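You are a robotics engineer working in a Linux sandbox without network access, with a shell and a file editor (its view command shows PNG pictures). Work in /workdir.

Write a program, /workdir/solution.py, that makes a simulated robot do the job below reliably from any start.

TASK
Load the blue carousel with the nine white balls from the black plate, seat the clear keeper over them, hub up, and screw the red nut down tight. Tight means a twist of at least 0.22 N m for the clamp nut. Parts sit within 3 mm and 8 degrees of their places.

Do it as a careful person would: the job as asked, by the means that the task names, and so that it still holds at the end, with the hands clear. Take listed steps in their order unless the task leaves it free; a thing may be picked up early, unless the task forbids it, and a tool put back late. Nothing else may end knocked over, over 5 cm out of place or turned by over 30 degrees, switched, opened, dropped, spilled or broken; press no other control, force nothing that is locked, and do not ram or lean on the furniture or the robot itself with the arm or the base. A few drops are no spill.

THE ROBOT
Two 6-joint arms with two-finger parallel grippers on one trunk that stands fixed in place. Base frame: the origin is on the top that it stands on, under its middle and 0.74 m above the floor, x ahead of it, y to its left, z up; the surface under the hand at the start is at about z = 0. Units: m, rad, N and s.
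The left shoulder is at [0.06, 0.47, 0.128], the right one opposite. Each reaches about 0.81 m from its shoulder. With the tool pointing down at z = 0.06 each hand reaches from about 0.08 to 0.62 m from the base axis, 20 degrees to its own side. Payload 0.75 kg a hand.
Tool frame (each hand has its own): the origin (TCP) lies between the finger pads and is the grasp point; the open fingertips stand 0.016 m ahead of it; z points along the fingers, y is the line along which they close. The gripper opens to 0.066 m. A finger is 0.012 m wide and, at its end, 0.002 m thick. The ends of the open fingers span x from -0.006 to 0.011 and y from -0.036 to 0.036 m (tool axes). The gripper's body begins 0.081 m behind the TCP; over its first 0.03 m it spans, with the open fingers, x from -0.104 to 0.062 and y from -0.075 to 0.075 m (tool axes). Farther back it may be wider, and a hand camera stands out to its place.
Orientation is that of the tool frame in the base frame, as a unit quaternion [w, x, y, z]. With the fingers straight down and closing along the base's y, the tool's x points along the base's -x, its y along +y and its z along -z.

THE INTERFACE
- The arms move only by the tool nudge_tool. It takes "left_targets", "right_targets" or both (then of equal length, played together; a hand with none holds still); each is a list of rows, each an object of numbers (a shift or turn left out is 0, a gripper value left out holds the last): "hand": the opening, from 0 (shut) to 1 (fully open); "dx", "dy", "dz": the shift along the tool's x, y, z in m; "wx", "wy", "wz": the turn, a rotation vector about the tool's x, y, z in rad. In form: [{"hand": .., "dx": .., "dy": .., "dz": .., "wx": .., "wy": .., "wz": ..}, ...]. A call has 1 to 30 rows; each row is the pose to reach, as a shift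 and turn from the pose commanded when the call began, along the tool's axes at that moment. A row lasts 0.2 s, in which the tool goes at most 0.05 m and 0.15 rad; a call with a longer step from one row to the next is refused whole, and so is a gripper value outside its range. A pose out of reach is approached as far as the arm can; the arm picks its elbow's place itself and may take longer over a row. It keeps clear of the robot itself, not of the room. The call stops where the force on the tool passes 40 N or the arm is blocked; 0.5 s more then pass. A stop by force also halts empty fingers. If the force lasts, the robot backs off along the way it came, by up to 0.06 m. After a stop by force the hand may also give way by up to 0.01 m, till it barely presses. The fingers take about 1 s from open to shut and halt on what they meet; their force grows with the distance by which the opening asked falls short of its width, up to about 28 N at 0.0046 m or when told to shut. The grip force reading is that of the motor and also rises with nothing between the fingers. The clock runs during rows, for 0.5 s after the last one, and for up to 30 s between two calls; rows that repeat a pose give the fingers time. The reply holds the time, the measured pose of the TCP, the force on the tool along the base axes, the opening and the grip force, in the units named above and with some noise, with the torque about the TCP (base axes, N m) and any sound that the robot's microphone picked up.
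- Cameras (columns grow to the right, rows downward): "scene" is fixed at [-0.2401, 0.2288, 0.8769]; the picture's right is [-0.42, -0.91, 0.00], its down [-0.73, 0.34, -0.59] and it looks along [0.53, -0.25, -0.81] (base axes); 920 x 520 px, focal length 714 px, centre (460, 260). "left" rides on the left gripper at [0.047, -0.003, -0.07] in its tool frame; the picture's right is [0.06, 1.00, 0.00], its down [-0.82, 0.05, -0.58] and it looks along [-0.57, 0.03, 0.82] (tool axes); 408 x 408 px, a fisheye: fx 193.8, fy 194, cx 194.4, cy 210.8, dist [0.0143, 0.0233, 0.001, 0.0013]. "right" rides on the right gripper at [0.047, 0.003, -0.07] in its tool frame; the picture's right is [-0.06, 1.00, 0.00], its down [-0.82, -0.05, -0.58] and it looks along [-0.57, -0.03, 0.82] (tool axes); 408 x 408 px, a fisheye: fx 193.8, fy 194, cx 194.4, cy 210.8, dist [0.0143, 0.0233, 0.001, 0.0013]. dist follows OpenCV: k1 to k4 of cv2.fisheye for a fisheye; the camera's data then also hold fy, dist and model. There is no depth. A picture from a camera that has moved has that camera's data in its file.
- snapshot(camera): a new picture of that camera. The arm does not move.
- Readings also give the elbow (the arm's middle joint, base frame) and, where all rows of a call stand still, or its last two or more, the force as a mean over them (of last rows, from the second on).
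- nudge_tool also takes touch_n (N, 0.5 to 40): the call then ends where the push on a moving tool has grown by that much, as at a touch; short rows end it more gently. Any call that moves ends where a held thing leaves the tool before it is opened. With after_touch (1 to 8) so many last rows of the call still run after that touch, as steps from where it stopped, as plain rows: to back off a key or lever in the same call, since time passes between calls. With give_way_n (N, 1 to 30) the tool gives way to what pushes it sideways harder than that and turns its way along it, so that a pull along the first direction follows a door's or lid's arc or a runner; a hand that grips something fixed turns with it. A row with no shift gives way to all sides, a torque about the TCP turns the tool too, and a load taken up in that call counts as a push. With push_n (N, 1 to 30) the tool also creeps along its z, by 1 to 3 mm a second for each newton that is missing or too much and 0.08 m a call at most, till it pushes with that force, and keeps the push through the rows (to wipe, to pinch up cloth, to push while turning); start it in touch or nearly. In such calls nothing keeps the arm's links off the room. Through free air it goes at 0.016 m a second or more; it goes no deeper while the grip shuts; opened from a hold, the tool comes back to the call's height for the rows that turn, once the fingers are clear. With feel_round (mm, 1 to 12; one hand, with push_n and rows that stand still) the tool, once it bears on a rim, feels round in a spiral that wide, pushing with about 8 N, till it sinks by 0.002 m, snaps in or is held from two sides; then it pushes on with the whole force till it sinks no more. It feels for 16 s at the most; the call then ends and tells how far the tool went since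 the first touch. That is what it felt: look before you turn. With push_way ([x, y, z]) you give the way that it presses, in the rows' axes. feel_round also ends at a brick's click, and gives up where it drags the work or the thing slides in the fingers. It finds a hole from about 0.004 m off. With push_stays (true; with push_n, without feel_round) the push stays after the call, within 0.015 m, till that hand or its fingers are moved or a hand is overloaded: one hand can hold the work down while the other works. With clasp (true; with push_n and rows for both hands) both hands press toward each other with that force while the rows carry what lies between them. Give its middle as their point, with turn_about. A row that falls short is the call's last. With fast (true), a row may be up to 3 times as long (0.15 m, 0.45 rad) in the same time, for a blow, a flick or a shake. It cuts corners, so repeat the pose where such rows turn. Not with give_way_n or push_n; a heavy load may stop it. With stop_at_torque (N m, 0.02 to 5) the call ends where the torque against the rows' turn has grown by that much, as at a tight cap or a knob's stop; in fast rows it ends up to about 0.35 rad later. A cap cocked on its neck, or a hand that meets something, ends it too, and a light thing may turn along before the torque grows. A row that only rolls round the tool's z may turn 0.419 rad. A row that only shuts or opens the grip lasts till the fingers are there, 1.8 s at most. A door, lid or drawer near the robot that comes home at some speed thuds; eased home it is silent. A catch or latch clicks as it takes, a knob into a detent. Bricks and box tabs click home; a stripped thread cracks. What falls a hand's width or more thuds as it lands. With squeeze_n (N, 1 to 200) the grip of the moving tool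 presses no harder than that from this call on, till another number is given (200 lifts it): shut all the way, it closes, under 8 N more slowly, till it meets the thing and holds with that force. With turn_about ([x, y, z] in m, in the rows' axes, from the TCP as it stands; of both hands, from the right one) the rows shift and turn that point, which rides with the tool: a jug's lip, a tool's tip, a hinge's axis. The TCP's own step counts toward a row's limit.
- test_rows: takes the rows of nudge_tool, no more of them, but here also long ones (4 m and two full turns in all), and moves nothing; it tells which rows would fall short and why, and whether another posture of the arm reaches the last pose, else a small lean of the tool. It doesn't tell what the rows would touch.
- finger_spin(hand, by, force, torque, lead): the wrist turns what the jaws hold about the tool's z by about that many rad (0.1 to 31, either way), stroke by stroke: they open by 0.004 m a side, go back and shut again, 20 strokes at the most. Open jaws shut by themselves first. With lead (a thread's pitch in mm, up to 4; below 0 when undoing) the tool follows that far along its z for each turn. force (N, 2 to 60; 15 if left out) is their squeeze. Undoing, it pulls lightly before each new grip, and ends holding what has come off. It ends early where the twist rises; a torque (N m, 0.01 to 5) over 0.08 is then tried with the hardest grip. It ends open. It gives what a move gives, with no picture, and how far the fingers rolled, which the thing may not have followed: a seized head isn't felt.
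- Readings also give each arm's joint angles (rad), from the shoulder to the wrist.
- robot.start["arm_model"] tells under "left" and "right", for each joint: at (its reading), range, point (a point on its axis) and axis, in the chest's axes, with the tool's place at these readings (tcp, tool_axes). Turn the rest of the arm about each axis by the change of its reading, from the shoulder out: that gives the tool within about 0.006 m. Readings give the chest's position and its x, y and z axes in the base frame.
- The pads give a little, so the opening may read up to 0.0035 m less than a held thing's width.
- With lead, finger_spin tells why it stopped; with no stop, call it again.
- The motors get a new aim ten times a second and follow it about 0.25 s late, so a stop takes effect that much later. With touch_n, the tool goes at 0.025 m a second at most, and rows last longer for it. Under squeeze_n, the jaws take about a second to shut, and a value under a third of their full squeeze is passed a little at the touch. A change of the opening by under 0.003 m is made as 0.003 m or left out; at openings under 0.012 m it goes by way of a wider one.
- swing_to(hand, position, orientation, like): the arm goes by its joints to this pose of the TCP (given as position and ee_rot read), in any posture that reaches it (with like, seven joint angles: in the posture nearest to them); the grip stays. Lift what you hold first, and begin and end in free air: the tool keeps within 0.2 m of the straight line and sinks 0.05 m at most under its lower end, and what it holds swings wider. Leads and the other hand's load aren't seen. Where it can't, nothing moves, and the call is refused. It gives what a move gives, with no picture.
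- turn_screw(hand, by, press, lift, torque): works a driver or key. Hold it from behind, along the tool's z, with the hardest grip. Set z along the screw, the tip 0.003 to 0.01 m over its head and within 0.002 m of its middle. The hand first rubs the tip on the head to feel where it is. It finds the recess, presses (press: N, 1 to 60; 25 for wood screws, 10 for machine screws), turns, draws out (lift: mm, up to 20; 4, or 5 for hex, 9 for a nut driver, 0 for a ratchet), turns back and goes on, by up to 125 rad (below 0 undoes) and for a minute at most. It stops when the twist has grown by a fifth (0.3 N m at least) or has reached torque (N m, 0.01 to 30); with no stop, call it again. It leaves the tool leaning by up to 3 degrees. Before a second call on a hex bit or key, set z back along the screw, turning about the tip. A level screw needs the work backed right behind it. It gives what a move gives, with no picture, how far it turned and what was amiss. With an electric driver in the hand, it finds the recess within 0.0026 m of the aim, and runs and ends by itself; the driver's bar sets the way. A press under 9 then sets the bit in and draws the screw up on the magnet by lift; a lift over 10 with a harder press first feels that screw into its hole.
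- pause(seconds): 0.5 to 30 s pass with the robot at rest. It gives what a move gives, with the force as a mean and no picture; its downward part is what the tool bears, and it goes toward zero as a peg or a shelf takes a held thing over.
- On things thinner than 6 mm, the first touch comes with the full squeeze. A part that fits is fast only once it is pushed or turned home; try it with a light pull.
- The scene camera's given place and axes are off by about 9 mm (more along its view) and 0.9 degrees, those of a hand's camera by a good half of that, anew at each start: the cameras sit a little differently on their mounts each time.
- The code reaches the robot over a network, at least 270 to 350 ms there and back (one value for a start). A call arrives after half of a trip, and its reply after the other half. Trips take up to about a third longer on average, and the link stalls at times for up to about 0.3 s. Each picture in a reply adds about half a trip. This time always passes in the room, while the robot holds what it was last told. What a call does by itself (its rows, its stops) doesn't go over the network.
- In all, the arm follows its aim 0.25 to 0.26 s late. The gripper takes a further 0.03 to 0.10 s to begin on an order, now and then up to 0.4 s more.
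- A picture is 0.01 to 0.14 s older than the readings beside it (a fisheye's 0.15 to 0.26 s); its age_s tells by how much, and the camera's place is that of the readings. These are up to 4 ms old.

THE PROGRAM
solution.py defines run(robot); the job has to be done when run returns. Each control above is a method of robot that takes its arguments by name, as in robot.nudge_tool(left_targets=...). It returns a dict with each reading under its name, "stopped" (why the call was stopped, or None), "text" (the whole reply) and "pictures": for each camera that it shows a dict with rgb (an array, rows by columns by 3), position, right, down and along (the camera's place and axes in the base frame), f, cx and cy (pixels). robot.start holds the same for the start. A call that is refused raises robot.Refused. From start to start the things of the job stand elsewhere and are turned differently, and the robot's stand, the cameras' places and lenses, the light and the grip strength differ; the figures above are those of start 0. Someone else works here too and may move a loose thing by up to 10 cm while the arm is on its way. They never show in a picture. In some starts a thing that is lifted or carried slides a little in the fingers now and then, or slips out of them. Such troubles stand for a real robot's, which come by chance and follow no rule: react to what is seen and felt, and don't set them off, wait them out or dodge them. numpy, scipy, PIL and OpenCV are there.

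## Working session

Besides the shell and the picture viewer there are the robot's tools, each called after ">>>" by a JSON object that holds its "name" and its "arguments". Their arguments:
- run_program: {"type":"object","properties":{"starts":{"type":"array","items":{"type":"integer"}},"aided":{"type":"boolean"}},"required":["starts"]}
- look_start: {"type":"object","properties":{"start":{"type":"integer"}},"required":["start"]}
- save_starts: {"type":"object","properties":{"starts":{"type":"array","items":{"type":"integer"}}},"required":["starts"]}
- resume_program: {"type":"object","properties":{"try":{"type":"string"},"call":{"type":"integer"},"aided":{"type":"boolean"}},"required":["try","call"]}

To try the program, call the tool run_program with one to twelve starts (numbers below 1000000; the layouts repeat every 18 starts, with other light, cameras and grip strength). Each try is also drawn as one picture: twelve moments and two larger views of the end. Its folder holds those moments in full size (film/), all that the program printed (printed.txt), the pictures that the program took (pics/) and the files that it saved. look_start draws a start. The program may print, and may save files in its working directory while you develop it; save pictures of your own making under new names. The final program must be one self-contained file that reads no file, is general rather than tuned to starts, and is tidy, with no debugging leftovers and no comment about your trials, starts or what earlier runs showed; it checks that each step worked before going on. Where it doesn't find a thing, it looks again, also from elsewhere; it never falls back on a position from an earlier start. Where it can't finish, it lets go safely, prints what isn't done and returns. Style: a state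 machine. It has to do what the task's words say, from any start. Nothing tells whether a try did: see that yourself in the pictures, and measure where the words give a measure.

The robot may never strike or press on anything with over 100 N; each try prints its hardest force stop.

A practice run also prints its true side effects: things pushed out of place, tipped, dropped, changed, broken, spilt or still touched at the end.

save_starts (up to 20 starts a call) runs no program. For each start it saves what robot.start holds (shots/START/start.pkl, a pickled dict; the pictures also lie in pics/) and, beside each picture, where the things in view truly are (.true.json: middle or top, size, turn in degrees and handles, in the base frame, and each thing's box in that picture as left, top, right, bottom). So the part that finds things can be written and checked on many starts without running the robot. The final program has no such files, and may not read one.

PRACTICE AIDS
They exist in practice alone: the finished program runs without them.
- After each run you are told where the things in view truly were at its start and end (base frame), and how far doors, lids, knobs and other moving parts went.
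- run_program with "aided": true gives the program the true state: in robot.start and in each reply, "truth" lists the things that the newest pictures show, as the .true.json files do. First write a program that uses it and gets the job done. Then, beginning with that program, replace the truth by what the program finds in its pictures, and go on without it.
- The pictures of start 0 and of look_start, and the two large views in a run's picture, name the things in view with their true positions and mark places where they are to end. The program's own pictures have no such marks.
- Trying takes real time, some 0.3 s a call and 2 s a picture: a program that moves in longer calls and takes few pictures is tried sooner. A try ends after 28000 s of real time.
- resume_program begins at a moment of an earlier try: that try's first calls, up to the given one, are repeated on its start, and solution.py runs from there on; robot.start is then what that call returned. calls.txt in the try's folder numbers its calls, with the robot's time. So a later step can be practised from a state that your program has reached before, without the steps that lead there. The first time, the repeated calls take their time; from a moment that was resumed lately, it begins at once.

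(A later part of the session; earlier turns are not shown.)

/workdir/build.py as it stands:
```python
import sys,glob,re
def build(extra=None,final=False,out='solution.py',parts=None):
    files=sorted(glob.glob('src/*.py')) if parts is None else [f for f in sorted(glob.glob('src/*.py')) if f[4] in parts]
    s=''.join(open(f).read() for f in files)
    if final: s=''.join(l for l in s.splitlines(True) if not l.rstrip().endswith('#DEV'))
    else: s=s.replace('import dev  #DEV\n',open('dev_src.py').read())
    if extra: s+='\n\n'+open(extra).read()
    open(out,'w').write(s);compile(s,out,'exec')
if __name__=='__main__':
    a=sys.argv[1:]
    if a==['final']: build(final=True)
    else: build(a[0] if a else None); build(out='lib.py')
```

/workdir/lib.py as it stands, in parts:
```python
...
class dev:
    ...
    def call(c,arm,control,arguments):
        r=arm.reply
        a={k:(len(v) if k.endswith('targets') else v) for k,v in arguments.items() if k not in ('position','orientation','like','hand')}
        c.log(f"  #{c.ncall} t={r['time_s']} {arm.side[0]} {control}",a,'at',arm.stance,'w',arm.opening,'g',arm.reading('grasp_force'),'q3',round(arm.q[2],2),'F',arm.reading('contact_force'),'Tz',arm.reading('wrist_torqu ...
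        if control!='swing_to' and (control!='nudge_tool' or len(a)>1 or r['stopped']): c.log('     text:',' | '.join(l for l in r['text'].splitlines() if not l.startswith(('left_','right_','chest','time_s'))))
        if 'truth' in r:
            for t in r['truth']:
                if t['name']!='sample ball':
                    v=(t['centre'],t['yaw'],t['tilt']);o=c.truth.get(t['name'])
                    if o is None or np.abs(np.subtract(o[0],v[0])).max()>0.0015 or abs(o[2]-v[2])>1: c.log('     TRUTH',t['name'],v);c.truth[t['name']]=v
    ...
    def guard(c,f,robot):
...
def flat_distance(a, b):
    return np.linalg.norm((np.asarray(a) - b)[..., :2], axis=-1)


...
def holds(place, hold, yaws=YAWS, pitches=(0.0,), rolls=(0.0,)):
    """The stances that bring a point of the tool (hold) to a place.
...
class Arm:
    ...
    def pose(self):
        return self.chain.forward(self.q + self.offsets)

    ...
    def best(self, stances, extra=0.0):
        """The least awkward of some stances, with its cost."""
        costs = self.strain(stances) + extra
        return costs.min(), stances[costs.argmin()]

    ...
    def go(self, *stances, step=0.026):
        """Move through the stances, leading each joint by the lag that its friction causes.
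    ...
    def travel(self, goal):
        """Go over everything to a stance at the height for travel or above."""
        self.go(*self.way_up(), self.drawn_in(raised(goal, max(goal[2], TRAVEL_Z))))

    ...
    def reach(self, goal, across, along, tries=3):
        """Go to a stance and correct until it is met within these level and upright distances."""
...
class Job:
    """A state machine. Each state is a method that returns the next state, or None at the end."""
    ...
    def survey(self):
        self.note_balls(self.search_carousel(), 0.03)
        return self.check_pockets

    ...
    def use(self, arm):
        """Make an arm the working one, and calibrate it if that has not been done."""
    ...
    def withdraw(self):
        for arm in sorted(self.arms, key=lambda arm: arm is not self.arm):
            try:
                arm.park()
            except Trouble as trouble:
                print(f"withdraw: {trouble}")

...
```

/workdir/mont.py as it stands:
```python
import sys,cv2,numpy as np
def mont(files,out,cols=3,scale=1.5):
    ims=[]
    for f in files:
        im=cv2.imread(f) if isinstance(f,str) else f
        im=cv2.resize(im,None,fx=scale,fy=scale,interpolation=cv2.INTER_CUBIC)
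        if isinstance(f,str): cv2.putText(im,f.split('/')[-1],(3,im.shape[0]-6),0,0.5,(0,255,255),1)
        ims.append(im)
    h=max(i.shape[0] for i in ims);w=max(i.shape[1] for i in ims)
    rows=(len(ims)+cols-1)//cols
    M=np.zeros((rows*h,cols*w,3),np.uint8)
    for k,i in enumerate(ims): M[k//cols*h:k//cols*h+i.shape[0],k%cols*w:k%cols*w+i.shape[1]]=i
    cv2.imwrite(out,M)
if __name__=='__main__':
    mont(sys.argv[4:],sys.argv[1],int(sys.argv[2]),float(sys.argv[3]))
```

>>> {"name": "run_program", "arguments": {"starts": [110,112,113,114,115,116,117,118,119,120,121,122], "aided": true}}

```text
start 110: the program ran to its end; ended at 628 s after 225 calls; force stops 0; side effects: none; picture: runs/013_start110/film.png
truly, at the start (base frame, m): scan carousel middle [0.283, -0.056, 0.041], turned -87.0 degrees; sample ball middle [0.054, 0.243, 0.031], turned -93.0 degrees; sample ball middle [0.05, 0.173, 0.031], turned -93.0 degrees; sample ball middle [0.046, 0.104, 0.031], turned -93.0 degrees; sample ball middle [0.124, 0.239, 0.031], turned -93.0 degrees; sample ball middle [0.12, 0.169, 0.031], turned -93.0 degrees; sample ball middle [0.116, 0.099, 0.031], turned -93.0 degrees; sample ball middle [0.194, 0.235, 0.031], turned -93.0 degrees; sample ball middle [0.19, 0.165, 0.031], turned -93.0 degrees; sample ball middle [0.186, 0.095, 0.031], turned -93.0 degrees; ball keeper middle [0.249, -0.351, 0.009], turned -88.0 degrees; clamp nut middle [0.334, -0.208, 0.009], turned -164.0 degrees; pocket plate middle [0.12, 0.169, 0.008], turned -93.0 degrees
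truly, at the end (base frame, m): scan carousel middle [0.367, -0.026, 0.041], turned -84.0 degrees; sample ball middle [0.425, 0.015, 0.031], turned -46.0 degrees; sample ball middle [0.336, 0.038, 0.031], turned 21.0 degrees; sample ball middle [0.297, -0.046, 0.031], turned 143.0 degrees; sample ball middle [0.374, -0.098, 0.031], turned -161.0 degrees; sample ball middle [0.301, 0.003, 0.031], turned -83.0 degrees; sample ball middle [0.418, -0.077, 0.031], turned -77.0 degrees; sample ball middle [0.385, 0.043, 0.031], turned -88.0 degrees; sample ball middle [0.326, -0.086, 0.031], turned -113.0 degrees; sample ball middle [0.439, -0.032, 0.031], turned -56.0 degrees; ball keeper middle [0.367, -0.026, 0.056], turned -4.0 degrees; clamp nut middle [0.367, -0.027, 0.073], turned -144.0 degrees; pocket plate middle [0.12, 0.169, 0.008], turned -93.0 degrees
check_pockets: the left hand's views of the carousel are unclear or disagree
The nut bore a twist of 0.39 N m.
Done.

start 112: the program ran to its end; ended at 578 s after 205 calls; force stops 0; side effects: none; picture: runs/013_start112/film.png
truly, at the start (base frame, m): scan carousel middle [0.235, -0.013, 0.041], turned -90.0 degrees; sample ball middle [0.015, 0.264, 0.031], turned -58.0 degrees; sample ball middle [0.052, 0.204, 0.031], turned -58.0 degrees; sample ball middle [0.089, 0.145, 0.031], turned -58.0 degrees; sample ball middle [0.075, 0.301, 0.031], turned -58.0 degrees; sample ball middle [0.112, 0.242, 0.031], turned -58.0 degrees; sample ball middle [0.149, 0.182, 0.031], turned -58.0 degrees; sample ball middle [0.134, 0.338, 0.031], turned -58.0 degrees; sample ball middle [0.171, 0.279, 0.031], turned -58.0 degrees; sample ball middle [0.208, 0.219, 0.031], turned -58.0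 degrees; ball keeper middle [0.206, -0.288, 0.009], turned -95.0 degrees; clamp nut middle [0.433, -0.036, 0.009], turned 167.0 degrees; pocket plate middle [0.112, 0.242, 0.008], turned -58.0 degrees; battery pack middle [0.258, -0.844, 0.014], turned -4.0 degrees
truly, at the end (base frame, m): scan carousel middle [0.236, -0.019, 0.041], turned -94.0 degrees; sample ball middle [0.177, 0.021, 0.031], turned -34.0 degrees; sample ball middle [0.279, -0.078, 0.031], turned -44.0 degrees; sample ball middle [0.165, -0.027, 0.031], turned -34.0 degrees; sample ball middle [0.217, 0.05, 0.031], turned -77.0 degrees; sample ball middle [0.306, -0.037, 0.031], turned 72.0 degrees; sample ball middle [0.186, -0.071, 0.031], turned 1.0 degrees; sample ball middle [0.266, 0.046, 0.031], turned -61.0 degrees; sample ball middle [0.301, 0.012, 0.031], turned -105.0 degrees; sample ball middle [0.231, -0.091, 0.031], turned 47.0 degrees; ball keeper middle [0.237, -0.018, 0.056], turned -94.0 degrees; clamp nut middle [0.236, -0.019, 0.073], turned 151.0 degrees; pocket plate middle [0.112, 0.242, 0.008], turned -58.0 degrees; battery pack middle [0.258, -0.844, 0.014], turned -4.0 degrees
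The nut bore a twist of 0.39 N m.
Done.

start 113: the program ran to its end; ended at 622 s after 245 calls; force stops 0; side effects: none; picture: runs/013_start113/film.png
truly, at the start (base frame, m): scan carousel middle [0.214, -0.047, 0.041], turned -92.0 degrees; sample ball middle [0.214, 0.242, 0.031], turned -86.0 degrees; sample ball middle [0.219, 0.172, 0.031], turned -86.0 degrees; sample ball middle [0.223, 0.102, 0.031], turned -86.0 degrees; sample ball middle [0.283, 0.247, 0.031], turned -86.0 degrees; sample ball middle [0.288, 0.177, 0.031], turned -86.0 degrees; sample ball middle [0.293, 0.107, 0.031], turned -86.0 degrees; sample ball middle [0.353, 0.251, 0.031], turned -86.0 degrees; sample ball middle [0.358, 0.182, 0.031], turned -86.0 degrees; sample ball middle [0.363, 0.112, 0.031], turned -86.0 degrees; ball keeper middle [0.283, -0.324, 0.009], turned -99.0 degrees; clamp nut middle [0.357, -0.151, 0.009], turned 149.0 degrees; pocket plate middle [0.288, 0.177, 0.008], turned -86.0 degrees
truly, at the end (base frame, m): scan carousel middle [0.215, -0.053, 0.041], turned -95.0 degrees; sample ball middle [0.28, -0.023, 0.031], turned -112.0 degrees; sample ball middle [0.285, -0.072, 0.031], turned -72.0 degrees; sample ball middle [0.257, -0.112, 0.031], turned -126.0 degrees; sample ball middle [0.143, -0.06, 0.031], turned -84.0 degrees; sample ball middle [0.209, -0.125, 0.031], turned -95.0 degrees; sample ball middle [0.165, -0.105, 0.031], turned -55.0 degrees; sample ball middle [0.156, -0.012, 0.031], turned -135.0 degrees; sample ball middle [0.196, 0.016, 0.031], turned -147.0 degrees; sample ball middle [0.245, 0.012, 0.031], turned -73.0 degrees; ball keeper middle [0.215, -0.054, 0.056], turned -55.0 degrees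; clamp nut middle [0.215, -0.053, 0.073], turned 91.0 degrees; pocket plate middle [0.288, 0.177, 0.008], turned -86.0 degrees
tighten: the twist only reached 0.27 N m
The nut bore a twist of 0.47 N m.
Done.

start 114: the program ran to its end; ended at 718 s after 276 calls; force stops 0; side effects: none; picture: runs/013_start114/film.png
truly, at the start (base frame, m): scan carousel middle [0.285, -0.013, 0.041], turned -90.0 degrees; sample ball middle [0.132, 0.334, 0.031], turned -122.0 degrees; sample ball middle [0.094, 0.275, 0.031], turned -122.0 degrees; sample ball middle [0.057, 0.216, 0.031], turned -122.0 degrees; sample ball middle [0.191, 0.297, 0.031], turned -122.0 degrees; sample ball middle [0.154, 0.238, 0.031], turned -122.0 degrees; sample ball middle [0.116, 0.179, 0.031], turned -122.0 degrees; sample ball middle [0.25, 0.26, 0.031], turned -122.0 degrees; sample ball middle [0.213, 0.2, 0.031], turned -122.0 degrees; sample ball middle [0.175, 0.141, 0.031], turned -122.0 degrees; ball keeper middle [0.182, -0.238, 0.009], turned -98.0 degrees; clamp nut middle [0.443, -0.049, 0.009], turned -164.0 degrees; pocket plate middle [0.154, 0.238, 0.008], turned -122.0 degrees; battery pack middle [0.308, -0.844, 0.014], turned -4.0 degrees; turntable platter middle [0.222, -0.828, 0.005], turned -90.0 degrees
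truly, at the end (base frame, m): scan carousel middle [0.306, 0.088, 0.041], turned -91.0 degrees; sample ball middle [0.332, 0.155, 0.031], turned -91.0 degrees; sample ball middle [0.244, 0.125, 0.031], turned -148.0 degrees; sample ball middle [0.305, 0.016, 0.031], turned 6.0 degrees; sample ball middle [0.283, 0.156, 0.031], turned -130.0 degrees; sample ball middle [0.352, 0.032, 0.031], turned -121.0 degrees; sample ball middle [0.377, 0.074, 0.031], turned -17.0 degrees; sample ball middle [0.235, 0.076, 0.031], turned -121.0 degrees; sample ball middle [0.369, 0.123, 0.031], turned -158.0 degrees; sample ball middle [0.259, 0.033, 0.031], turned -57.0 degrees; ball keeper middle [0.306, 0.089, 0.056], turned -51.0 degrees; clamp nut middle [0.306, 0.088, 0.073], turned -178.0 degrees; pocket plate middle [0.154, 0.238, 0.008], turned -122.0 degrees; battery pack middle [0.308, -0.844, 0.014], turned -4.0 degrees; turntable platter middle [0.222, -0.828, 0.005], turned -90.0 degrees
check_pockets: the left hand's views of the carousel are unclear or disagree
seat_keeper: the right arm was stopped: stopped in row 3 (right hand): the force on the tool changed by as much as was asked; the commanded pose now lies on the row's line, as far along as the tool got
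start_nut: the right arm was stopped: stopped in row 6 (right hand): the force on the tool changed by as much as was asked; the commanded pose now lies on the row's line, as far along as the tool got
The nut bore a twist of 0.41 N m.
Done.

start 115: the program ran to its end; ended at 628 s after 243 calls; force stops 0; side effects: none; picture: runs/013_start115/film.png
truly, at the start (base frame, m): scan carousel middle [0.185, -0.013, 0.041], turned -90.0 degrees; sample ball middle [0.177, 0.337, 0.031], turned -123.0 degrees; sample ball middle [0.139, 0.278, 0.031], turned -123.0 degrees; sample ball middle [0.101, 0.22, 0.031], turned -123.0 degrees; sample ball middle [0.236, 0.299, 0.031], turned -123.0 degrees; sample ball middle [0.198, 0.24, 0.031], turned -123.0 degrees; sample ball middle [0.16, 0.182, 0.031], turned -123.0 degrees; sample ball middle [0.295, 0.261, 0.031], turned -123.0 degrees; sample ball middle [0.257, 0.202, 0.031], turned -123.0 degrees; sample ball middle [0.219, 0.143, 0.031], turned -123.0 degrees; ball keeper middle [0.113, -0.266, 0.009], turned -86.0 degrees; clamp nut middle [0.356, -0.074, 0.009], turned 152.0 degrees; pocket plate middle [0.198, 0.24, 0.008], turned -123.0 degrees
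truly, at the end (base frame, m): scan carousel middle [0.185, -0.015, 0.041], turned -91.0 degrees; sample ball middle [0.248, 0.02, 0.031], turned -135.0 degrees; sample ball middle [0.211, 0.052, 0.031], turned -89.0 degrees; sample ball middle [0.114, -0.026, 0.031], turned -73.0 degrees; sample ball middle [0.161, 0.053, 0.031], turned 173.0 degrees; sample ball middle [0.256, -0.029, 0.031], turned -148.0 degrees; sample ball middle [0.123, 0.022, 0.031], turned -135.0 degrees; sample ball middle [0.138, -0.069, 0.031], turned -96.0 degrees; sample ball middle [0.23, -0.071, 0.031], turned -84.0 degrees; sample ball middle [0.184, -0.087, 0.031], turned -125.0 degrees; ball keeper middle [0.185, -0.014, 0.056], turned -91.0 degrees; clamp nut middle [0.185, -0.015, 0.073], turned 157.0 degrees; pocket plate middle [0.198, 0.24, 0.008], turned -123.0 degrees
tighten: the twist only reached 0.29 N m
The nut bore a twist of 0.41 N m.
Done.

start 116: the program ran to its end; ended at 545 s after 194 calls; force stops 0; side effects: none; picture: runs/013_start116/film.png
truly, at the start (base frame, m): scan carousel middle [0.212, -0.039, 0.041], turned -91.0 degrees; sample ball middle [0.204, 0.272, 0.031], turned -80.0 degrees; sample ball middle [0.216, 0.203, 0.031], turned -80.0 degrees; sample ball middle [0.227, 0.134, 0.031], turned -80.0 degrees; sample ball middle [0.273, 0.284, 0.031], turned -80.0 degrees; sample ball middle [0.285, 0.215, 0.031], turned -80.0 degrees; sample ball middle [0.296, 0.146, 0.031], turned -80.0 degrees; sample ball middle [0.342, 0.296, 0.031], turned -80.0 degrees; sample ball middle [0.354, 0.227, 0.031], turned -80.0 degrees; sample ball middle [0.366, 0.158, 0.031], turned -80.0 degrees; ball keeper middle [0.267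, -0.354, 0.009], turned -107.0 degrees; clamp nut middle [0.406, -0.114, 0.009], turned 168.0 degrees; pocket plate middle [0.285, 0.215, 0.008], turned -80.0 degrees
truly, at the end (base frame, m): scan carousel middle [0.211, -0.041, 0.041], turned -92.0 degrees; sample ball middle [0.282, -0.056, 0.031], turned -116.0 degrees; sample ball middle [0.189, 0.027, 0.031], turned -127.0 degrees; sample ball middle [0.275, -0.007, 0.031], turned -98.0 degrees; sample ball middle [0.163, -0.095, 0.031], turned -65.0 degrees; sample ball middle [0.15, -0.003, 0.031], turned -115.0 degrees; sample ball middle [0.14, -0.051, 0.031], turned -65.0 degrees; sample ball middle [0.238, 0.026, 0.031], turned -87.0 degrees; sample ball middle [0.256, -0.097, 0.031], turned -54.0 degrees; sample ball middle [0.209, -0.113, 0.031], turned -93.0 degrees; ball keeper middle [0.211, -0.041, 0.056], turned -52.0 degrees; clamp nut middle [0.211, -0.041, 0.073], turned 174.0 degrees; pocket plate middle [0.285, 0.215, 0.008], turned -80.0 degrees
The nut bore a twist of 0.39 N m.
Done.

start 117: the program ran to its end; ended at 546 s after 215 calls; force stops 0; side effects: none; picture: runs/013_start117/film.png
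truly, at the start (base frame, m): scan carousel middle [0.185, -0.013, 0.041], turned -90.0 degrees; sample ball middle [0.097, 0.272, 0.031], turned -76.0 degrees; sample ball middle [0.114, 0.204, 0.031], turned -76.0 degrees; sample ball middle [0.131, 0.136, 0.031], turned -76.0 degrees; sample ball middle [0.165, 0.289, 0.031], turned -76.0 degrees; sample ball middle [0.182, 0.221, 0.031], turned -76.0 degrees; sample ball middle [0.199, 0.153, 0.031], turned -76.0 degrees; sample ball middle [0.233, 0.306, 0.031], turned -76.0 degrees; sample ball middle [0.25, 0.238, 0.031], turned -76.0 degrees; sample ball middle [0.267, 0.17, 0.031], turned -76.0 degrees; ball keeper middle [0.153, -0.276, 0.009], turned -83.0 degrees; clamp nut middle [0.374, -0.022, 0.009], turned 146.0 degrees; pocket plate middle [0.182, 0.221, 0.008], turned -76.0 degrees
truly, at the end (base frame, m): scan carousel middle [0.186, -0.015, 0.041], turned -91.0 degrees; sample ball middle [0.249, 0.02, 0.031], turned -48.0 degrees; sample ball middle [0.162, 0.053, 0.031], turned -107.0 degrees; sample ball middle [0.138, -0.069, 0.031], turned -13.0 degrees; sample ball middle [0.212, 0.052, 0.031], turned -54.0 degrees; sample ball middle [0.124, 0.022, 0.031], turned -106.0 degrees; sample ball middle [0.231, -0.071, 0.031], turned -37.0 degrees; sample ball middle [0.184, -0.087, 0.031], turned -89.0 degrees; sample ball middle [0.256, -0.029, 0.031], turned -2.0 degrees; sample ball middle [0.114, -0.026, 0.031], turned -48.0 degrees; ball keeper middle [0.186, -0.014, 0.056], turned -91.0 degrees; clamp nut middle [0.186, -0.015, 0.073], turned 133.0 degrees; pocket plate middle [0.182, 0.221, 0.008], turned -76.0 degrees
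The nut bore a twist of 0.43 N m.
Done.

start 118: the program ran to its end; ended at 655 s after 239 calls; force stops 0; side effects: none; picture: runs/013_start118/film.png
truly, at the start (base frame, m): scan carousel middle [0.235, -0.055, 0.041], turned -91.0 degrees; sample ball middle [0.139, 0.292, 0.031], turned -118.0 degrees; sample ball middle [0.105, 0.23, 0.031], turned -118.0 degrees; sample ball middle [0.072, 0.169, 0.031], turned -118.0 degrees; sample ball middle [0.2, 0.259, 0.031], turned -118.0 degrees; sample ball middle [0.167, 0.197, 0.031], turned -118.0 degrees; sample ball middle [0.134, 0.136, 0.031], turned -118.0 degrees; sample ball middle [0.262, 0.225, 0.031], turned -118.0 degrees; sample ball middle [0.228, 0.164, 0.031], turned -118.0 degrees; sample ball middle [0.195, 0.102, 0.031], turned -118.0 degrees; ball keeper middle [0.183, -0.291, 0.009], turned -90.0 degrees; clamp nut middle [0.383, -0.141, 0.009], turned -166.0 degrees; pocket plate middle [0.167, 0.197, 0.008], turned -118.0 degrees
truly, at the end (base frame, m): scan carousel middle [0.236, -0.058, 0.041], turned -92.0 degrees; sample ball middle [0.175, -0.02, 0.031], turned -160.0 degrees; sample ball middle [0.3, -0.025, 0.031], turned -132.0 degrees; sample ball middle [0.263, 0.008, 0.031], turned -41.0 degrees; sample ball middle [0.165, -0.068, 0.031], turned -115.0 degrees; sample ball middle [0.188, -0.112, 0.031], turned -75.0 degrees; sample ball middle [0.214, 0.01, 0.031], turned -40.0 degrees; sample ball middle [0.306, -0.074, 0.031], turned -122.0 degrees; sample ball middle [0.28, -0.116, 0.031], turned -153.0 degrees; sample ball middle [0.233, -0.131, 0.031], turned -110.0 degrees; ball keeper middle [0.236, -0.059, 0.056], turned -52.0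 degrees; clamp nut middle [0.236, -0.059, 0.073], turned -147.0 degrees; pocket plate middle [0.167, 0.197, 0.008], turned -118.0 degrees
seat_keeper: the right arm was stopped: stopped in row 8 (right hand): the held thing left the tool; the commanded pose is now the measured one
The nut bore a twist of 0.37 N m.
Done.

start 119: the program ran to its end; ended at 583 s after 220 calls; force stops 0; side effects: none; picture: runs/013_start119/film.png
truly, at the start (base frame, m): scan carousel middle [0.321, 0.006, 0.041], turned -89.0 degrees; sample ball middle [0.187, 0.359, 0.031], turned -108.0 degrees; sample ball middle [0.165, 0.292, 0.031], turned -108.0 degrees; sample ball middle [0.144, 0.226, 0.031], turned -108.0 degrees; sample ball middle [0.254, 0.337, 0.031], turned -108.0 degrees; sample ball middle [0.232, 0.27, 0.031], turned -108.0 degrees; sample ball middle [0.21, 0.204, 0.031], turned -108.0 degrees; sample ball middle [0.32, 0.315, 0.031], turned -108.0 degrees; sample ball middle [0.298, 0.248, 0.031], turned -108.0 degrees; sample ball middle [0.276, 0.182, 0.031], turned -108.0 degrees; ball keeper middle [0.288, -0.295, 0.009], turned -52.0 degrees; clamp nut middle [0.47, -0.087, 0.009], turned 160.0 degrees; pocket plate middle [0.232, 0.27, 0.008], turned -108.0 degrees; battery pack middle [0.308, -0.844, 0.014], turned -4.0 degrees; turntable platter middle [0.222, -0.828, 0.005], turned -90.0 degrees
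truly, at the end (base frame, m): scan carousel middle [0.321, 0.006, 0.041], turned -89.0 degrees; sample ball middle [0.258, 0.041, 0.031], turned -170.0 degrees; sample ball middle [0.295, 0.073, 0.031], turned -79.0 degrees; sample ball middle [0.382, 0.043, 0.031], turned -126.0 degrees; sample ball middle [0.322, -0.066, 0.031], turned -23.0 degrees; sample ball middle [0.368, -0.048, 0.031], turned -137.0 degrees; sample ball middle [0.276, -0.05, 0.031], turned -58.0 degrees; sample ball middle [0.344, 0.074, 0.031], turned -132.0 degrees; sample ball middle [0.25, -0.008, 0.031], turned -120.0 degrees; sample ball middle [0.392, -0.005, 0.031], turned -138.0 degrees; ball keeper middle [0.32, 0.006, 0.056], turned -9.0 degrees; clamp nut middle [0.321, 0.006, 0.073], turned 148.0 degrees; pocket plate middle [0.232, 0.27, 0.008], turned -108.0 degrees; battery pack middle [0.308, -0.844, 0.014], turned -4.0 degrees; turntable platter middle [0.222, -0.828, 0.005], turned -90.0 degrees
The nut bore a twist of 0.42 N m.
Done.

start 120: the program ran to its end; ended at 586 s after 219 calls; force stops 0; side effects: none; picture: runs/013_start120/film.png
truly, at the start (base frame, m): scan carousel middle [0.191, -0.006, 0.041], turned -90.0 degrees; sample ball middle [0.238, 0.288, 0.031], turned -63.0 degrees; sample ball middle [0.269, 0.225, 0.031], turned -63.0 degrees; sample ball middle [0.301, 0.163, 0.031], turned -63.0 degrees; sample ball middle [0.3, 0.319, 0.031], turned -63.0 degrees; sample ball middle [0.332, 0.257, 0.031], turned -63.0 degrees; sample ball middle [0.364, 0.194, 0.031], turned -63.0 degrees; sample ball middle [0.363, 0.351, 0.031], turned -63.0 degrees; sample ball middle [0.394, 0.289, 0.031], turned -63.0 degrees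; sample ball middle [0.426, 0.226, 0.031], turned -63.0 degrees; ball keeper middle [0.2, -0.296, 0.009], turned -72.0 degrees; clamp nut middle [0.394, -0.106, 0.009], turned 170.0 degrees; pocket plate middle [0.332, 0.257, 0.008], turned -63.0 degrees
truly, at the end (base frame, m): scan carousel middle [0.191, -0.012, 0.041], turned -93.0 degrees; sample ball middle [0.255, 0.02, 0.031], turned -79.0 degrees; sample ball middle [0.261, -0.029, 0.031], turned 8.0 degrees; sample ball middle [0.17, 0.056, 0.031], turned -115.0 degrees; sample ball middle [0.219, 0.054, 0.031], turned -66.0 degrees; sample ball middle [0.12, -0.021, 0.031], turned -57.0 degrees; sample ball middle [0.131, 0.027, 0.031], turned -100.0 degrees; sample ball middle [0.142, -0.065, 0.031], turned -48.0 degrees; sample ball middle [0.234, -0.07, 0.031], turned -55.0 degrees; sample ball middle [0.187, -0.085, 0.031], turned -80.0 degrees; ball keeper middle [0.19, -0.012, 0.056], turned -53.0 degrees; clamp nut middle [0.191, -0.013, 0.073], turned -179.0 degrees; pocket plate middle [0.332, 0.257, 0.008], turned -63.0 degrees; battery pack middle [0.258, -0.844, 0.014], turned -4.0 degrees
The nut bore a twist of 0.40 N m.
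Done.

start 121: the program ran to its end; ended at 655 s after 244 calls; force stops 0; side effects: none; picture: runs/013_start121/film.png
truly, at the start (base frame, m): scan carousel middle [0.219, -0.06, 0.041], turned -89.0 degrees; sample ball middle [0.19, 0.276, 0.031], turned -99.0 degrees; sample ball middle [0.179, 0.206, 0.031], turned -99.0 degrees; sample ball middle [0.168, 0.137, 0.031], turned -99.0 degrees; sample ball middle [0.259, 0.265, 0.031], turned -99.0 degrees; sample ball middle [0.248, 0.196, 0.031], turned -99.0 degrees; sample ball middle [0.237, 0.126, 0.031], turned -99.0 degrees; sample ball middle [0.328, 0.254, 0.031], turned -99.0 degrees; sample ball middle [0.317, 0.185, 0.031], turned -99.0 degrees; sample ball middle [0.306, 0.115, 0.031], turned -99.0 degrees; ball keeper middle [0.213, -0.32, 0.009], turned -98.0 degrees; clamp nut middle [0.367, -0.21, 0.009], turned 177.0 degrees; pocket plate middle [0.248, 0.196, 0.008], turned -99.0 degrees
truly, at the end (base frame, m): scan carousel middle [0.218, -0.061, 0.041], turned -90.0 degrees; sample ball middle [0.281, -0.024, 0.031], turned -135.0 degrees; sample ball middle [0.148, -0.074, 0.031], turned -91.0 degrees; sample ball middle [0.156, -0.025, 0.031], turned -112.0 degrees; sample ball middle [0.219, -0.133, 0.031], turned -120.0 degrees; sample ball middle [0.289, -0.073, 0.031], turned -124.0 degrees; sample ball middle [0.265, -0.116, 0.031], turned -140.0 degrees; sample ball middle [0.193, 0.007, 0.031], turned -53.0 degrees; sample ball middle [0.173, -0.116, 0.031], turned -114.0 degrees; sample ball middle [0.243, 0.007, 0.031], turned -117.0 degrees; ball keeper middle [0.219, -0.06, 0.056], turned -89.0 degrees; clamp nut middle [0.218, -0.061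, 0.073], turned 178.0 degrees; pocket plate middle [0.248, 0.195, 0.008], turned -99.0 degrees
tighten: the twist only reached 0.21 N m
The nut bore a twist of 0.42 N m.
Done.

start 122: the program ran to its end; ended at 4699 s after 1809 calls; force stops 0; side effects: none; picture: runs/013_start122/film.png
truly, at the start (base frame, m): scan carousel middle [0.176, 0.005, 0.041], turned -89.0 degrees; sample ball middle [0.204, 0.304, 0.031], turned -94.0 degrees; sample ball middle [0.2, 0.234, 0.031], turned -94.0 degrees; sample ball middle [0.195, 0.165, 0.031], turned -94.0 degrees; sample ball middle [0.274, 0.3, 0.031], turned -94.0 degrees; sample ball middle [0.269, 0.23, 0.031], turned -94.0 degrees; sample ball middle [0.265, 0.16, 0.031], turned -94.0 degrees; sample ball middle [0.344, 0.295, 0.031], turned -94.0 degrees; sample ball middle [0.339, 0.226, 0.031], turned -94.0 degrees; sample ball middle [0.335, 0.156, 0.031], turned -94.0 degrees; ball keeper middle [0.067, -0.256, 0.009], turned -102.0 degrees; clamp nut middle [0.315, -0.15, 0.009], turned -171.0 degrees; pocket plate middle [0.269, 0.23, 0.008], turned -94.0 degrees
truly, at the end (base frame, m): scan carousel middle [0.207, -0.064, 0.041], turned -87.0 degrees; sample ball middle [0.164, -0.121, 0.031], turned -154.0 degrees; sample ball middle [0.137, -0.08, 0.031], turned -95.0 degrees; sample ball middle [0.268, -0.025, 0.031], turned -127.0 degrees; sample ball middle [0.179, 0.002, 0.031], turned -40.0 degrees; sample ball middle [0.256, -0.117, 0.031], turned -125.0 degrees; sample ball middle [0.278, -0.073, 0.031], turned -128.0 degrees; sample ball middle [0.143, -0.031, 0.031], turned -143.0 degrees; sample ball middle [0.211, -0.136, 0.031], turned 174.0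 degrees; sample ball middle [0.228, 0.005, 0.031], turned -119.0 degrees; ball keeper middle [0.207, -0.063, 0.056], turned -128.0 degrees; clamp nut middle [0.207, -0.063, 0.073], turned -156.0 degrees; pocket plate middle [0.269, 0.23, 0.008], turned -94.0 degrees
check_pockets: the left hand's views of the carousel are unclear or disagree
run_down: the nut does not come down
run_down: the nut does not come down
run_down: the nut does not come down
run_down: the nut does not come down
run_down: the nut does not come down
run_down: the nut does not come down
run_down: the nut does not come down
Not done: the nut is not tight.
```

```bash
cd /workdir && awk '/STATE run_down/{f=1} f' runs/013_start122/log.txt | grep -vE "^   off|view|fit |text:" | sed -E "s/\{'right_targets': //; s/ nudge_tool//; s/at \[.*\] w /w /" | cut -c1-150 | sed -n '22,75p'; grep -c . runs/013_start122/log.txt; grep -iE "crack|sound|heard|click" runs/013_start122/log.txt | head -3 | cut -c1-300
```

```text
  #213 t=557.0 r 3} w 0.0318 g 32.4 q3 1.6900 F [ 0.1 -2.5 -0.6] Tz 0.0800  
   torques [-0.0298 -0.0596  0.0003 -0.0197]
twist -0.0272 0.0012 31.6
  #218 t=563.9 r 3} w 0.0318 g 32.1 q3 1.6900 F [-0.3 -1.5  0.7] Tz 0.0900  
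   torques [0.1199 0.0799 0.0998 0.0999]
twist 0.0999 0.0994 32.1
  #223 t=570.9 r 3} w 0.0318 g 31.6 q3 1.6900 F [2.5 4.9 1.6] Tz 0.0500  
     TRUTH clamp nut ([0.202, -0.085, 0.075], -16.0, 180)
   torques [0.0394 0.0494 0.0594 0.0695]
twist 0.0544 0.1966 31.9
  #228 t=577.8 r 3} w 0.0318 g 31.9 q3 1.6900 F [ 1.1  2.5 -0.5] Tz 0.0500  
   torques [0.0802 0.08   0.1    0.0599]
twist 0.0801 0.2986 32.1
  #233 t=584.7 r 3} w 0.0318 g 31.6 q3 1.6900 F [ 0.8  2.3 -0.8] Tz 0.0800  
   torques [0.0597 0.0798 0.0498 0.06  ]
twist 0.0624 0.4026 32.4
  #238 t=591.5 r 1} w 0.0459 g 0.1 q3 1.6900 F [2.7 5.7 0.4] Tz 0.0600  
     TRUTH clamp nut ([0.202, -0.085, 0.073], -28.0, 180)
STATE run_down right [1 1 1 1 1 1 1 1 1]
  #239 t=595.9 r 18} w 0.0459 g 0.0 q3 1.7000 F [-0.9 -3.1 -2.5] Tz -0.0300  
nut [ 0.2069 -0.0824  0.0588] [-0.001   0.0015  0.0582]
  #241 t=598.4 r 5} w 0.0459 g 0.2 q3 1.7000 F [-1.  -4.4 -1.9] Tz -0.0200  
  #242 t=600.4 r 5} w 0.0459 g 0.1 q3 1.7000 F [ 0.1  0.4 -1.6] Tz -0.0200  
  #243 t=606.2 r 17, 'stop_at_torque': 0.12} w 0.0326 g 32.2 q3 1.7000 F [ 0.5 -3.4  5.2] Tz 0.0900  
  #244 t=609.2 r 9} w 0.0455 g 0.1 q3 1.7000 F [-1.4 -2.2 -1.7] Tz -0.0300  
  #245 t=615.4 r 17, 'stop_at_torque': 0.12} w 0.0329 g 31.7 q3 1.7000 F [-2.8 -8.1  0.9] Tz 0.1200  
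  #246 t=618.3 r 9} w 0.0459 g 0.1 q3 1.7000 F [-2.4 -7.5 -2.8] Tz 0.0200  
  #247 t=624.5 r 17, 'stop_at_torque': 0.12} w 0.0329 g 32.2 q3 1.7000 F [ 0.  -2.9  7.9] Tz 0.0700  
  #248 t=627.4 r 9} w 0.0459 g 0.1 q3 1.7000 F [-1.6 -5.9 -1.7] Tz 0.0500  
nut [ 0.2074 -0.0825  0.0589] [-0.0005  0.0014  0.0583]
  #250 t=629.9 r 5} w 0.0459 g 0.1 q3 1.7000 F [-2.2 -4.7 -2.2] Tz -0.0100  
  #251 t=634.3 r 17, 'stop_at_torque': 0.12} w 0.0326 g 31.9 q3 1.7000 F [-1.3 -2.2  3.5] Tz 0.1400  
  #252 t=637.2 r 9} w 0.0459 g 0.2 q3 1.7000 F [-1.2 -4.8 -3.1] Tz 0.0700  
  #253 t=642.5 r 17, 'stop_at_torque': 0.12} w 0.0322 g 32.5 q3 1.7000 F [ 0.1 -1.4  6.2] Tz 0.0800  
  #254 t=645.8 r 9} w 0.0462 g 0.1 q3 1.7000 F [-0.1 -0.8 -2.3] Tz -0.0600  
  #255 t=651.6 r 17, 'stop_at_torque': 0.12} w 0.0318 g 31.9 q3 1.7000 F [-1.3 -4.1  2.1] Tz 0.0900  
  #256 t=654.5 r 9} w 0.0459 g 0.1 q3 1.7000 F [-2.1 -6.6 -2.6] Tz 0.0500  
nut [ 0.2073 -0.0824  0.0589] [-0.0006  0.0016  0.0583]
  #258 t=657.0 r 5} w 0.0459 g 0.0 q3 1.7000 F [-0.9 -4.1 -3.1] Tz 0.0200  
  #259 t=662.4 r 17, 'stop_at_torque': 0.12} w 0.0322 g 31.3 q3 1.7000 F [-0.6 -2.5  1.4] Tz 0.0300  
  #260 t=665.3 r 9} w 0.0462 g 0.0 q3 1.7000 F [2.3 5.  0.1] Tz -0.0100  
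  #261 t=671.0 r 17, 'stop_at_torque': 0.12} w 0.0326 g 32.4 q3 1.7000 F [-2.  -8.6  1.8] Tz 0.1000  
  #262 t=673.9 r 9} w 0.0459 g 0.1 q3 1.7000 F [1.7 4.  0.5] Tz -0.0400  
  #263 t=680.3 r 17, 'stop_at_torque': 0.12} w 0.0329 g 31.7 q3 1.7000 F [-2.3 -6.5  0.8] Tz 0.1100  
  #264 t=683.2 r 9} w 0.0459 g 0.1 q3 1.7000 F [ 0.  -0.2 -1.1] Tz 0.0400  
nut [ 0.2075 -0.0822  0.0587] [-0.0004  0.0017  0.0582]
  #266 t=685.7 r 5} w 0.0459 g 0.1 q3 1.7000 F [ 1.4  2.5 -0.8] Tz 0.0000  
  #267 t=687.5 r 5} w 0.0459 g 0.1 q3 1.7000 F [-2.9 -7.1 -3.1] Tz -0.0400  
  #268 t=689.4 r 5} w 0.0459 g 0.1 q3 1.7000 F [ 0.  -0.3 -2.5] Tz -0.0400  
  #269 t=694.7 r 17, 'stop_at_torque': 0.12} w 0.0329 g 31.8 q3 1.7000 F [-0.5 -6.9  1.5] Tz 0.0900  
  #270 t=697.5 r 9} w 0.0459 g 0.0 q3 1.7000 F [0.8 2.1 0.1] Tz -0.0100  
  #271 t=703.6 r 17, 'stop_at_torque': 0.12} w 0.0318 g 31.8 q3 1.7000 F [-1.8 -8.3  4.9] Tz 0.1100  
     TRUTH ball keeper ([0.202, -0.083, 0.056], -128.0, 0)
  #272 t=706.5 r 9} w 0.0459 g 0.0 q3 1.7000 F [-2.4 -5.4 -3.5] Tz 0.0300  
2973
```

```bash
cd /workdir && grep -nE "TRUTH (clamp|scan)|TROUBLE|STATE (.*nut|.*keeper|run|tigh)|^held|fit nut" runs/013_start122/log.txt | cut -c1-130 | head -48
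```

```text
8:     TRUTH scan carousel ([0.176, 0.005, 0.041], -89.0, 0)
10:     TRUTH clamp nut ([0.315, -0.15, 0.009], -171.0, 0)
23:     TRUTH scan carousel ([0.202, -0.085, 0.041], -87.0, 0)
35:TROUBLE the left hand's views of the carousel are unclear or disagree
360:STATE check_keeper left [1 1 1 1 1 1 1 1 1]
361:STATE fetch_keeper left [1 1 1 1 1 1 1 1 1]
379:STATE seat_keeper right [1 1 1 1 1 1 1 1 1]
385:held [ 3.0412  0.513  22.756 ] [ 0.0014 -0.0088] at [ -1.3346  -1.0329 101.0556] [0.0036 0.0013]
405:held [ 3.0504  0.5293 22.8148] [ 0.0026 -0.007 ] at [ 0.2431 -0.3115 72.4885] [-0.0051  0.004 ]
413:STATE check_keeper right [1 1 1 1 1 1 1 1 1]
419:STATE check_nut right [1 1 1 1 1 1 1 1 1]
420:STATE fetch_nut right [1 1 1 1 1 1 1 1 1]
428:      fit nut 1.00 11
429:      fit nut 0.92 12
430:      fit nut 1.00 13
434:      fit nut 0.30 25
435:      fit nut 0.36 30
436:      fit nut 0.95 80
440:      fit nut 0.19 16
441:      fit nut 0.08 7
442:      fit nut 0.98 82
447:      fit nut 0.23 19
448:      fit nut 0.93 78
455:STATE start_nut right [1 1 1 1 1 1 1 1 1]
457:     TRUTH clamp nut ([0.204, -0.083, 0.113], -96.0, 0)
461:held [-0.4286  0.4909 20.4825] [-0.     -0.0047] at [  1.8497   2.6505 102.4963] [ 0.0051 -0.0023]
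466:     TRUTH clamp nut ([0.202, -0.086, 0.099], -96.0, 1)
469:     TRUTH clamp nut ([0.203, -0.084, 0.098], -96.0, 0)
473:     TRUTH clamp nut ([0.204, -0.083, 0.09], -97.0, 3)
477:held [-0.7242  0.34   20.9854] [0.0033 0.0088] at [ 1.7377  3.0541 78.853 ] [0.0004 0.0033]
484:     TRUTH clamp nut ([0.223, -0.046, 0.059], 44.0, 180)
485:STATE check_nut right [1 1 1 1 1 1 1 1 1]
491:      fit nut 0.74 62
492:      fit nut 0.76 64
493:STATE check_keeper right [1 1 1 1 1 1 1 1 1]
499:STATE check_nut right [1 1 1 1 1 1 1 1 1]
500:STATE fetch_nut right [1 1 1 1 1 1 1 1 1]
502:      fit nut 0.80 67
503:      fit nut 0.85 71
507:      fit nut 0.76 64
508:      fit nut 0.76 64
512:      fit nut 0.77 65
513:      fit nut 0.77 65
522:     TRUTH clamp nut ([0.22, -0.045, 0.059], 47.0, 179)
523:STATE start_nut right [1 1 1 1 1 1 1 1 1]
525:     TRUTH clamp nut ([0.197, -0.085, 0.117], 47.0, 179)
529:held [ 5.0139  0.3646 22.6555] [0.0017 0.0097] at [ -5.0859   0.8622 101.3771] [-0.0011  0.0004]
534:     TRUTH clamp nut ([0.202, -0.084, 0.101], 47.0, 179)
```

```bash
cd /workdir && sed -n 455,484p runs/013_start122/log.txt | grep -vE "view|fit " | sed -E "s/\{'right_targets': //; s/ nudge_tool//; s/ w 0.* q3/ q3/"| cut -c1-160; echo; awk '/STATE seat_keeper/{f=1} /STATE check_nut/{n++} f&&n<2' runs/013_start114/log.txt | grep -B14 "^TROUBLE" | grep -vE "view|fit |text:" | sed -E "s/\{'right_targets': //; s/ nudge_tool//; s/ w 0.* q3/ q3/"| cut -c1-160
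```

```text
STATE start_nut right [1 1 1 1 1 1 1 1 1]
  #161 t=459.4 r 27} at [ 0.2093 -0.0827  0.1238  1.1085  0.0006 -0.0001] q3 1.6100 F [4.1 8.6 1.8] Tz 0.0000  
     TRUTH clamp nut ([0.204, -0.083, 0.113], -96.0, 0)
   off [ 1.1958  0.6241 -1.2065 -1.3779  3.1756 -0.1628]
held [-0.4286  0.4909 20.4825] [-0.     -0.0047] at [  1.8497   2.6505 102.4963] [ 0.0051 -0.0023]
carousel [ 0.2084 -0.0835  0.0008] -0.1291 [ 0.0066 -0.0044] [1 1 1 1 1 1 1 1 1]
  #163 t=462.6 r 6, 'touch_n': 25} at [ 0.2079 -0.0852  0.1094  1.1094 -0.0079  0.0016] q3 1.6500 F [-1.4 -4.  -1.6] Tz 0.0300  
     text: right joints allow a turn about the tool's z of: [2.793, -3.142]
     TRUTH clamp nut ([0.202, -0.086, 0.099], -96.0, 1)
   off [-0.8245 -1.225   0.0882 -0.4549 -3.6348 -0.561 ]
  #164 t=464.5 r 5} at [ 0.2087 -0.0832  0.1091  1.1121 -0.0016  0.0028] q3 1.6400 F [0.6 0.2 0.1] Tz 0.0000  
     TRUTH clamp nut ([0.203, -0.084, 0.098], -96.0, 0)
   off [-0.0407  0.7746 -0.1684  2.217   2.6714  0.6304]
  #165 t=467.1 r 7, 'touch_n': 25} at [ 0.2093 -0.0823  0.1006  1.1123  0.0085 -0.0033] q3 1.6700 F [-0.3  1.2  6.4] Tz -0.0400  
     text: right joints allow a turn about the tool's z of: [2.967, -3.142]
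     TRUTH clamp nut ([0.204, -0.083, 0.09], -97.0, 3)
   off [ 0.6027  1.7139  5.2415  2.4287 12.7193 -5.3954]
held [-0.7242  0.34   20.9854] [0.0033 0.0088] at [ 1.7377  3.0541 78.853 ] [0.0004 0.0033]
carousel [ 0.2082 -0.0837  0.0009] -0.1295 [ 0.0067 -0.0033] [1 1 1 1 1 1 1 1 1]
  #167 t=469.8 r 6, 'touch_n': 25} at [ 0.2092 -0.0827  0.1006  1.1117  0.0233 -0.0131] q3 1.6800 F [ 0.2 -0.1  9.3] Tz -0.0200  
     text: right joints allow a turn about the tool's z of: [2.793, -3.142]
   off [ 1.1386  1.9352  7.7155  1.8171 16.9254 -6.3074]
  #168 t=471.2 r 1} at [ 0.2091 -0.0831  0.0977  1.1115  0.0168 -0.0101] q3 1.6800 F [1.3 0.1 4.2] Tz -0.0100  
     TRUTH clamp nut ([0.223, -0.046, 0.059], 44.0, 180)

held [ 7.7593  0.6668 21.8343] [-0.0004  0.3973] at [-0.4743 -0.2867 63.3107] [-0.0844  0.0448]
carousel [0.3154 0.0829 0.0011] -0.1279 [-0.0002  0.0001] [1 1 1 1 1 1 1 1 1]
  #132 t=365.9 r swing_to {} at [ 0.3155  0.0808  0.0869  0.9961  0.2492 -0.1708] q3 0.9000 F [-10.3 -18.8  -7.4] Tz -0.0100  
  #133 t=367.5 r 7, 'touch_n': 25} at [ 0.3153  0.0805  0.0835  0.9967  0.2663 -0.1842] q3 0.9500 F [ -7.3 -16.   -4.4] Tz 0.0200 STOP stopped in row 3 (right h
     TRUTH ball keeper ([0.312, 0.083, 0.068], -47.0, 4)
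TROUBLE the right arm was stopped: stopped in row 3 (right hand): the force on the tool changed by as much as was asked; the commanded pose now lies on the row'
--
     TRUTH clamp nut ([0.303, 0.068, 0.114], -118.0, 0)
   off [ 0.5452 -1.2311 -0.4231 -0.3205 -5.6219  0.2064]
held [ 5.5741  0.8249 18.6563] [0.0046 0.3026] at [ -9.3219 -13.5074 104.2533] [0.0011 0.0039]
carousel [0.3152 0.0829 0.001 ] -0.1333 [-0.0044 -0.0037] [1 1 1 1 1 1 1 1 1]
  #165 t=446.2 r 6, 'touch_n': 25} at [0.3163 0.0833 0.1094 1.5975 0.3041 0.0007] q3 0.7600 F [-2.9 -5.6 -3.7] Tz -0.0200  
     TRUTH clamp nut ([0.313, 0.084, 0.099], -118.0, 0)
   off [ 0.425   0.6164  0.9522  2.281   1.506  -2.0043]
  #166 t=448.5 r 7, 'touch_n': 25} at [0.3166 0.0851 0.1011 1.5959 0.3157 0.0008] q3 0.7900 F [2.7 4.7 1.5] Tz 0.0700 STOP stopped in row 6 (right hand): the fo
     TRUTH clamp nut ([0.313, 0.086, 0.09], -118.0, 1)
TROUBLE the right arm was stopped: stopped in row 6 (right hand): the force on the tool changed by as much as was asked; the commanded pose now lies on the row'
```

```bash
cd /workdir && for d in runs/013_start1[12][0-13-9] runs/013_start112; do echo -n "${d#runs/013_} "; grep -E "^twist|^TROUBLE the twist|STATE run_down" $d/log.txt | awk '/^twist/{printf "%.2f ", $2} /^TROUBLE/{printf "T "} /^STATE/{printf "| "}'; grep -m1 "^twist" $d/log.txt | awk '{print " g",$4}'; done; python3 tools.py 013_start122 1.1 3 $(awk '/STATE start_nut/{f=1} f&&/view/{print $2}' runs/013_start122/log.txt | sed -n '1,3p')
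```

```text
start110 | 0.26 0.30 0.39  g 24.8
start113 | 0.17 0.27 0.22 0.10 0.27 T | 0.28 0.47  g 29.8
start114 | 0.26 0.31 0.41  g 32.9
start115 | 0.18 0.25 0.29 0.27 0.20 0.17 T | 0.41  g 32.1
start116 | 0.28 0.39  g 33.0
start117 | 0.25 0.23 0.22 0.28 0.35 0.43  g 32.9
start118 | 0.08 0.13 0.23 0.27 0.35 0.37  g 28.8
start119 | 0.14 0.19 0.27 0.36 0.42  g 23.8
start120 | 0.21 0.30 0.35 0.40  g 32.9
start121 | 0.20 0.21 0.15 0.19 T | 0.29 0.42  g 32.5
start112 | 0.22 0.34 0.39  g 33.2
```

View /workdir/pics/a.png

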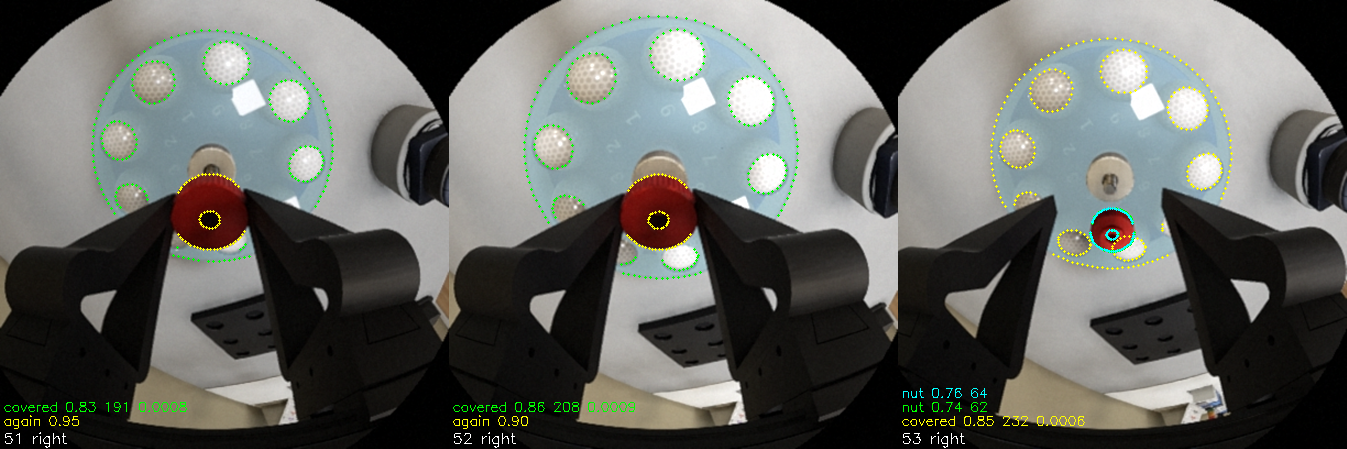

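```bash
cd /workdir && cat > p5.py <<'E'
def probe(robot):
    job=Job(robot);job.survey();arm=job.arms[1];job.use(arm)
    rng=np.random.default_rng(1);out=collections.defaultdict(list)
    for trial in range(10):
        place=job.carousel.p+np.r_[rng.uniform(-.03,.03,2),0.1105]
        goal=arm.best(holds(place,np.zeros(3)))[1];goal[3]+=rng.uniform(-.3,.3)
        at=lambda h: goal+[0,0,h,0,0,0]
        away=np.r_[rng.uniform(-.05,.12),-0.15,0,0,0,0]
        for name in 'ABC':
            arm.travel(goal+away);arm.go(at(0.02))
            if name=='A': arm.reach(at(0.006),0.0008,0.002)
            if name=='B':
                for h in (0.012,0.007,0.003): arm.go(at(h),step=0.005)
            if name=='C':
                for h in (0.010,0.004): arm.go(at(h),step=0.005)
            before=flat_distance(arm.pose.p,goal[:3])
            arm.go(at(-0.003),step=0.005)
            out[name].append((before,flat_distance(arm.pose.p,goal[:3])))
    for name,v in out.items(): print(name,(1000*np.array(v)).T.round(1).tolist())
    job.withdraw()
def run(robot):
    dev.guard(lambda: probe(robot), robot)
E
python3 build.py p5.py
```

```text
(no output)
```

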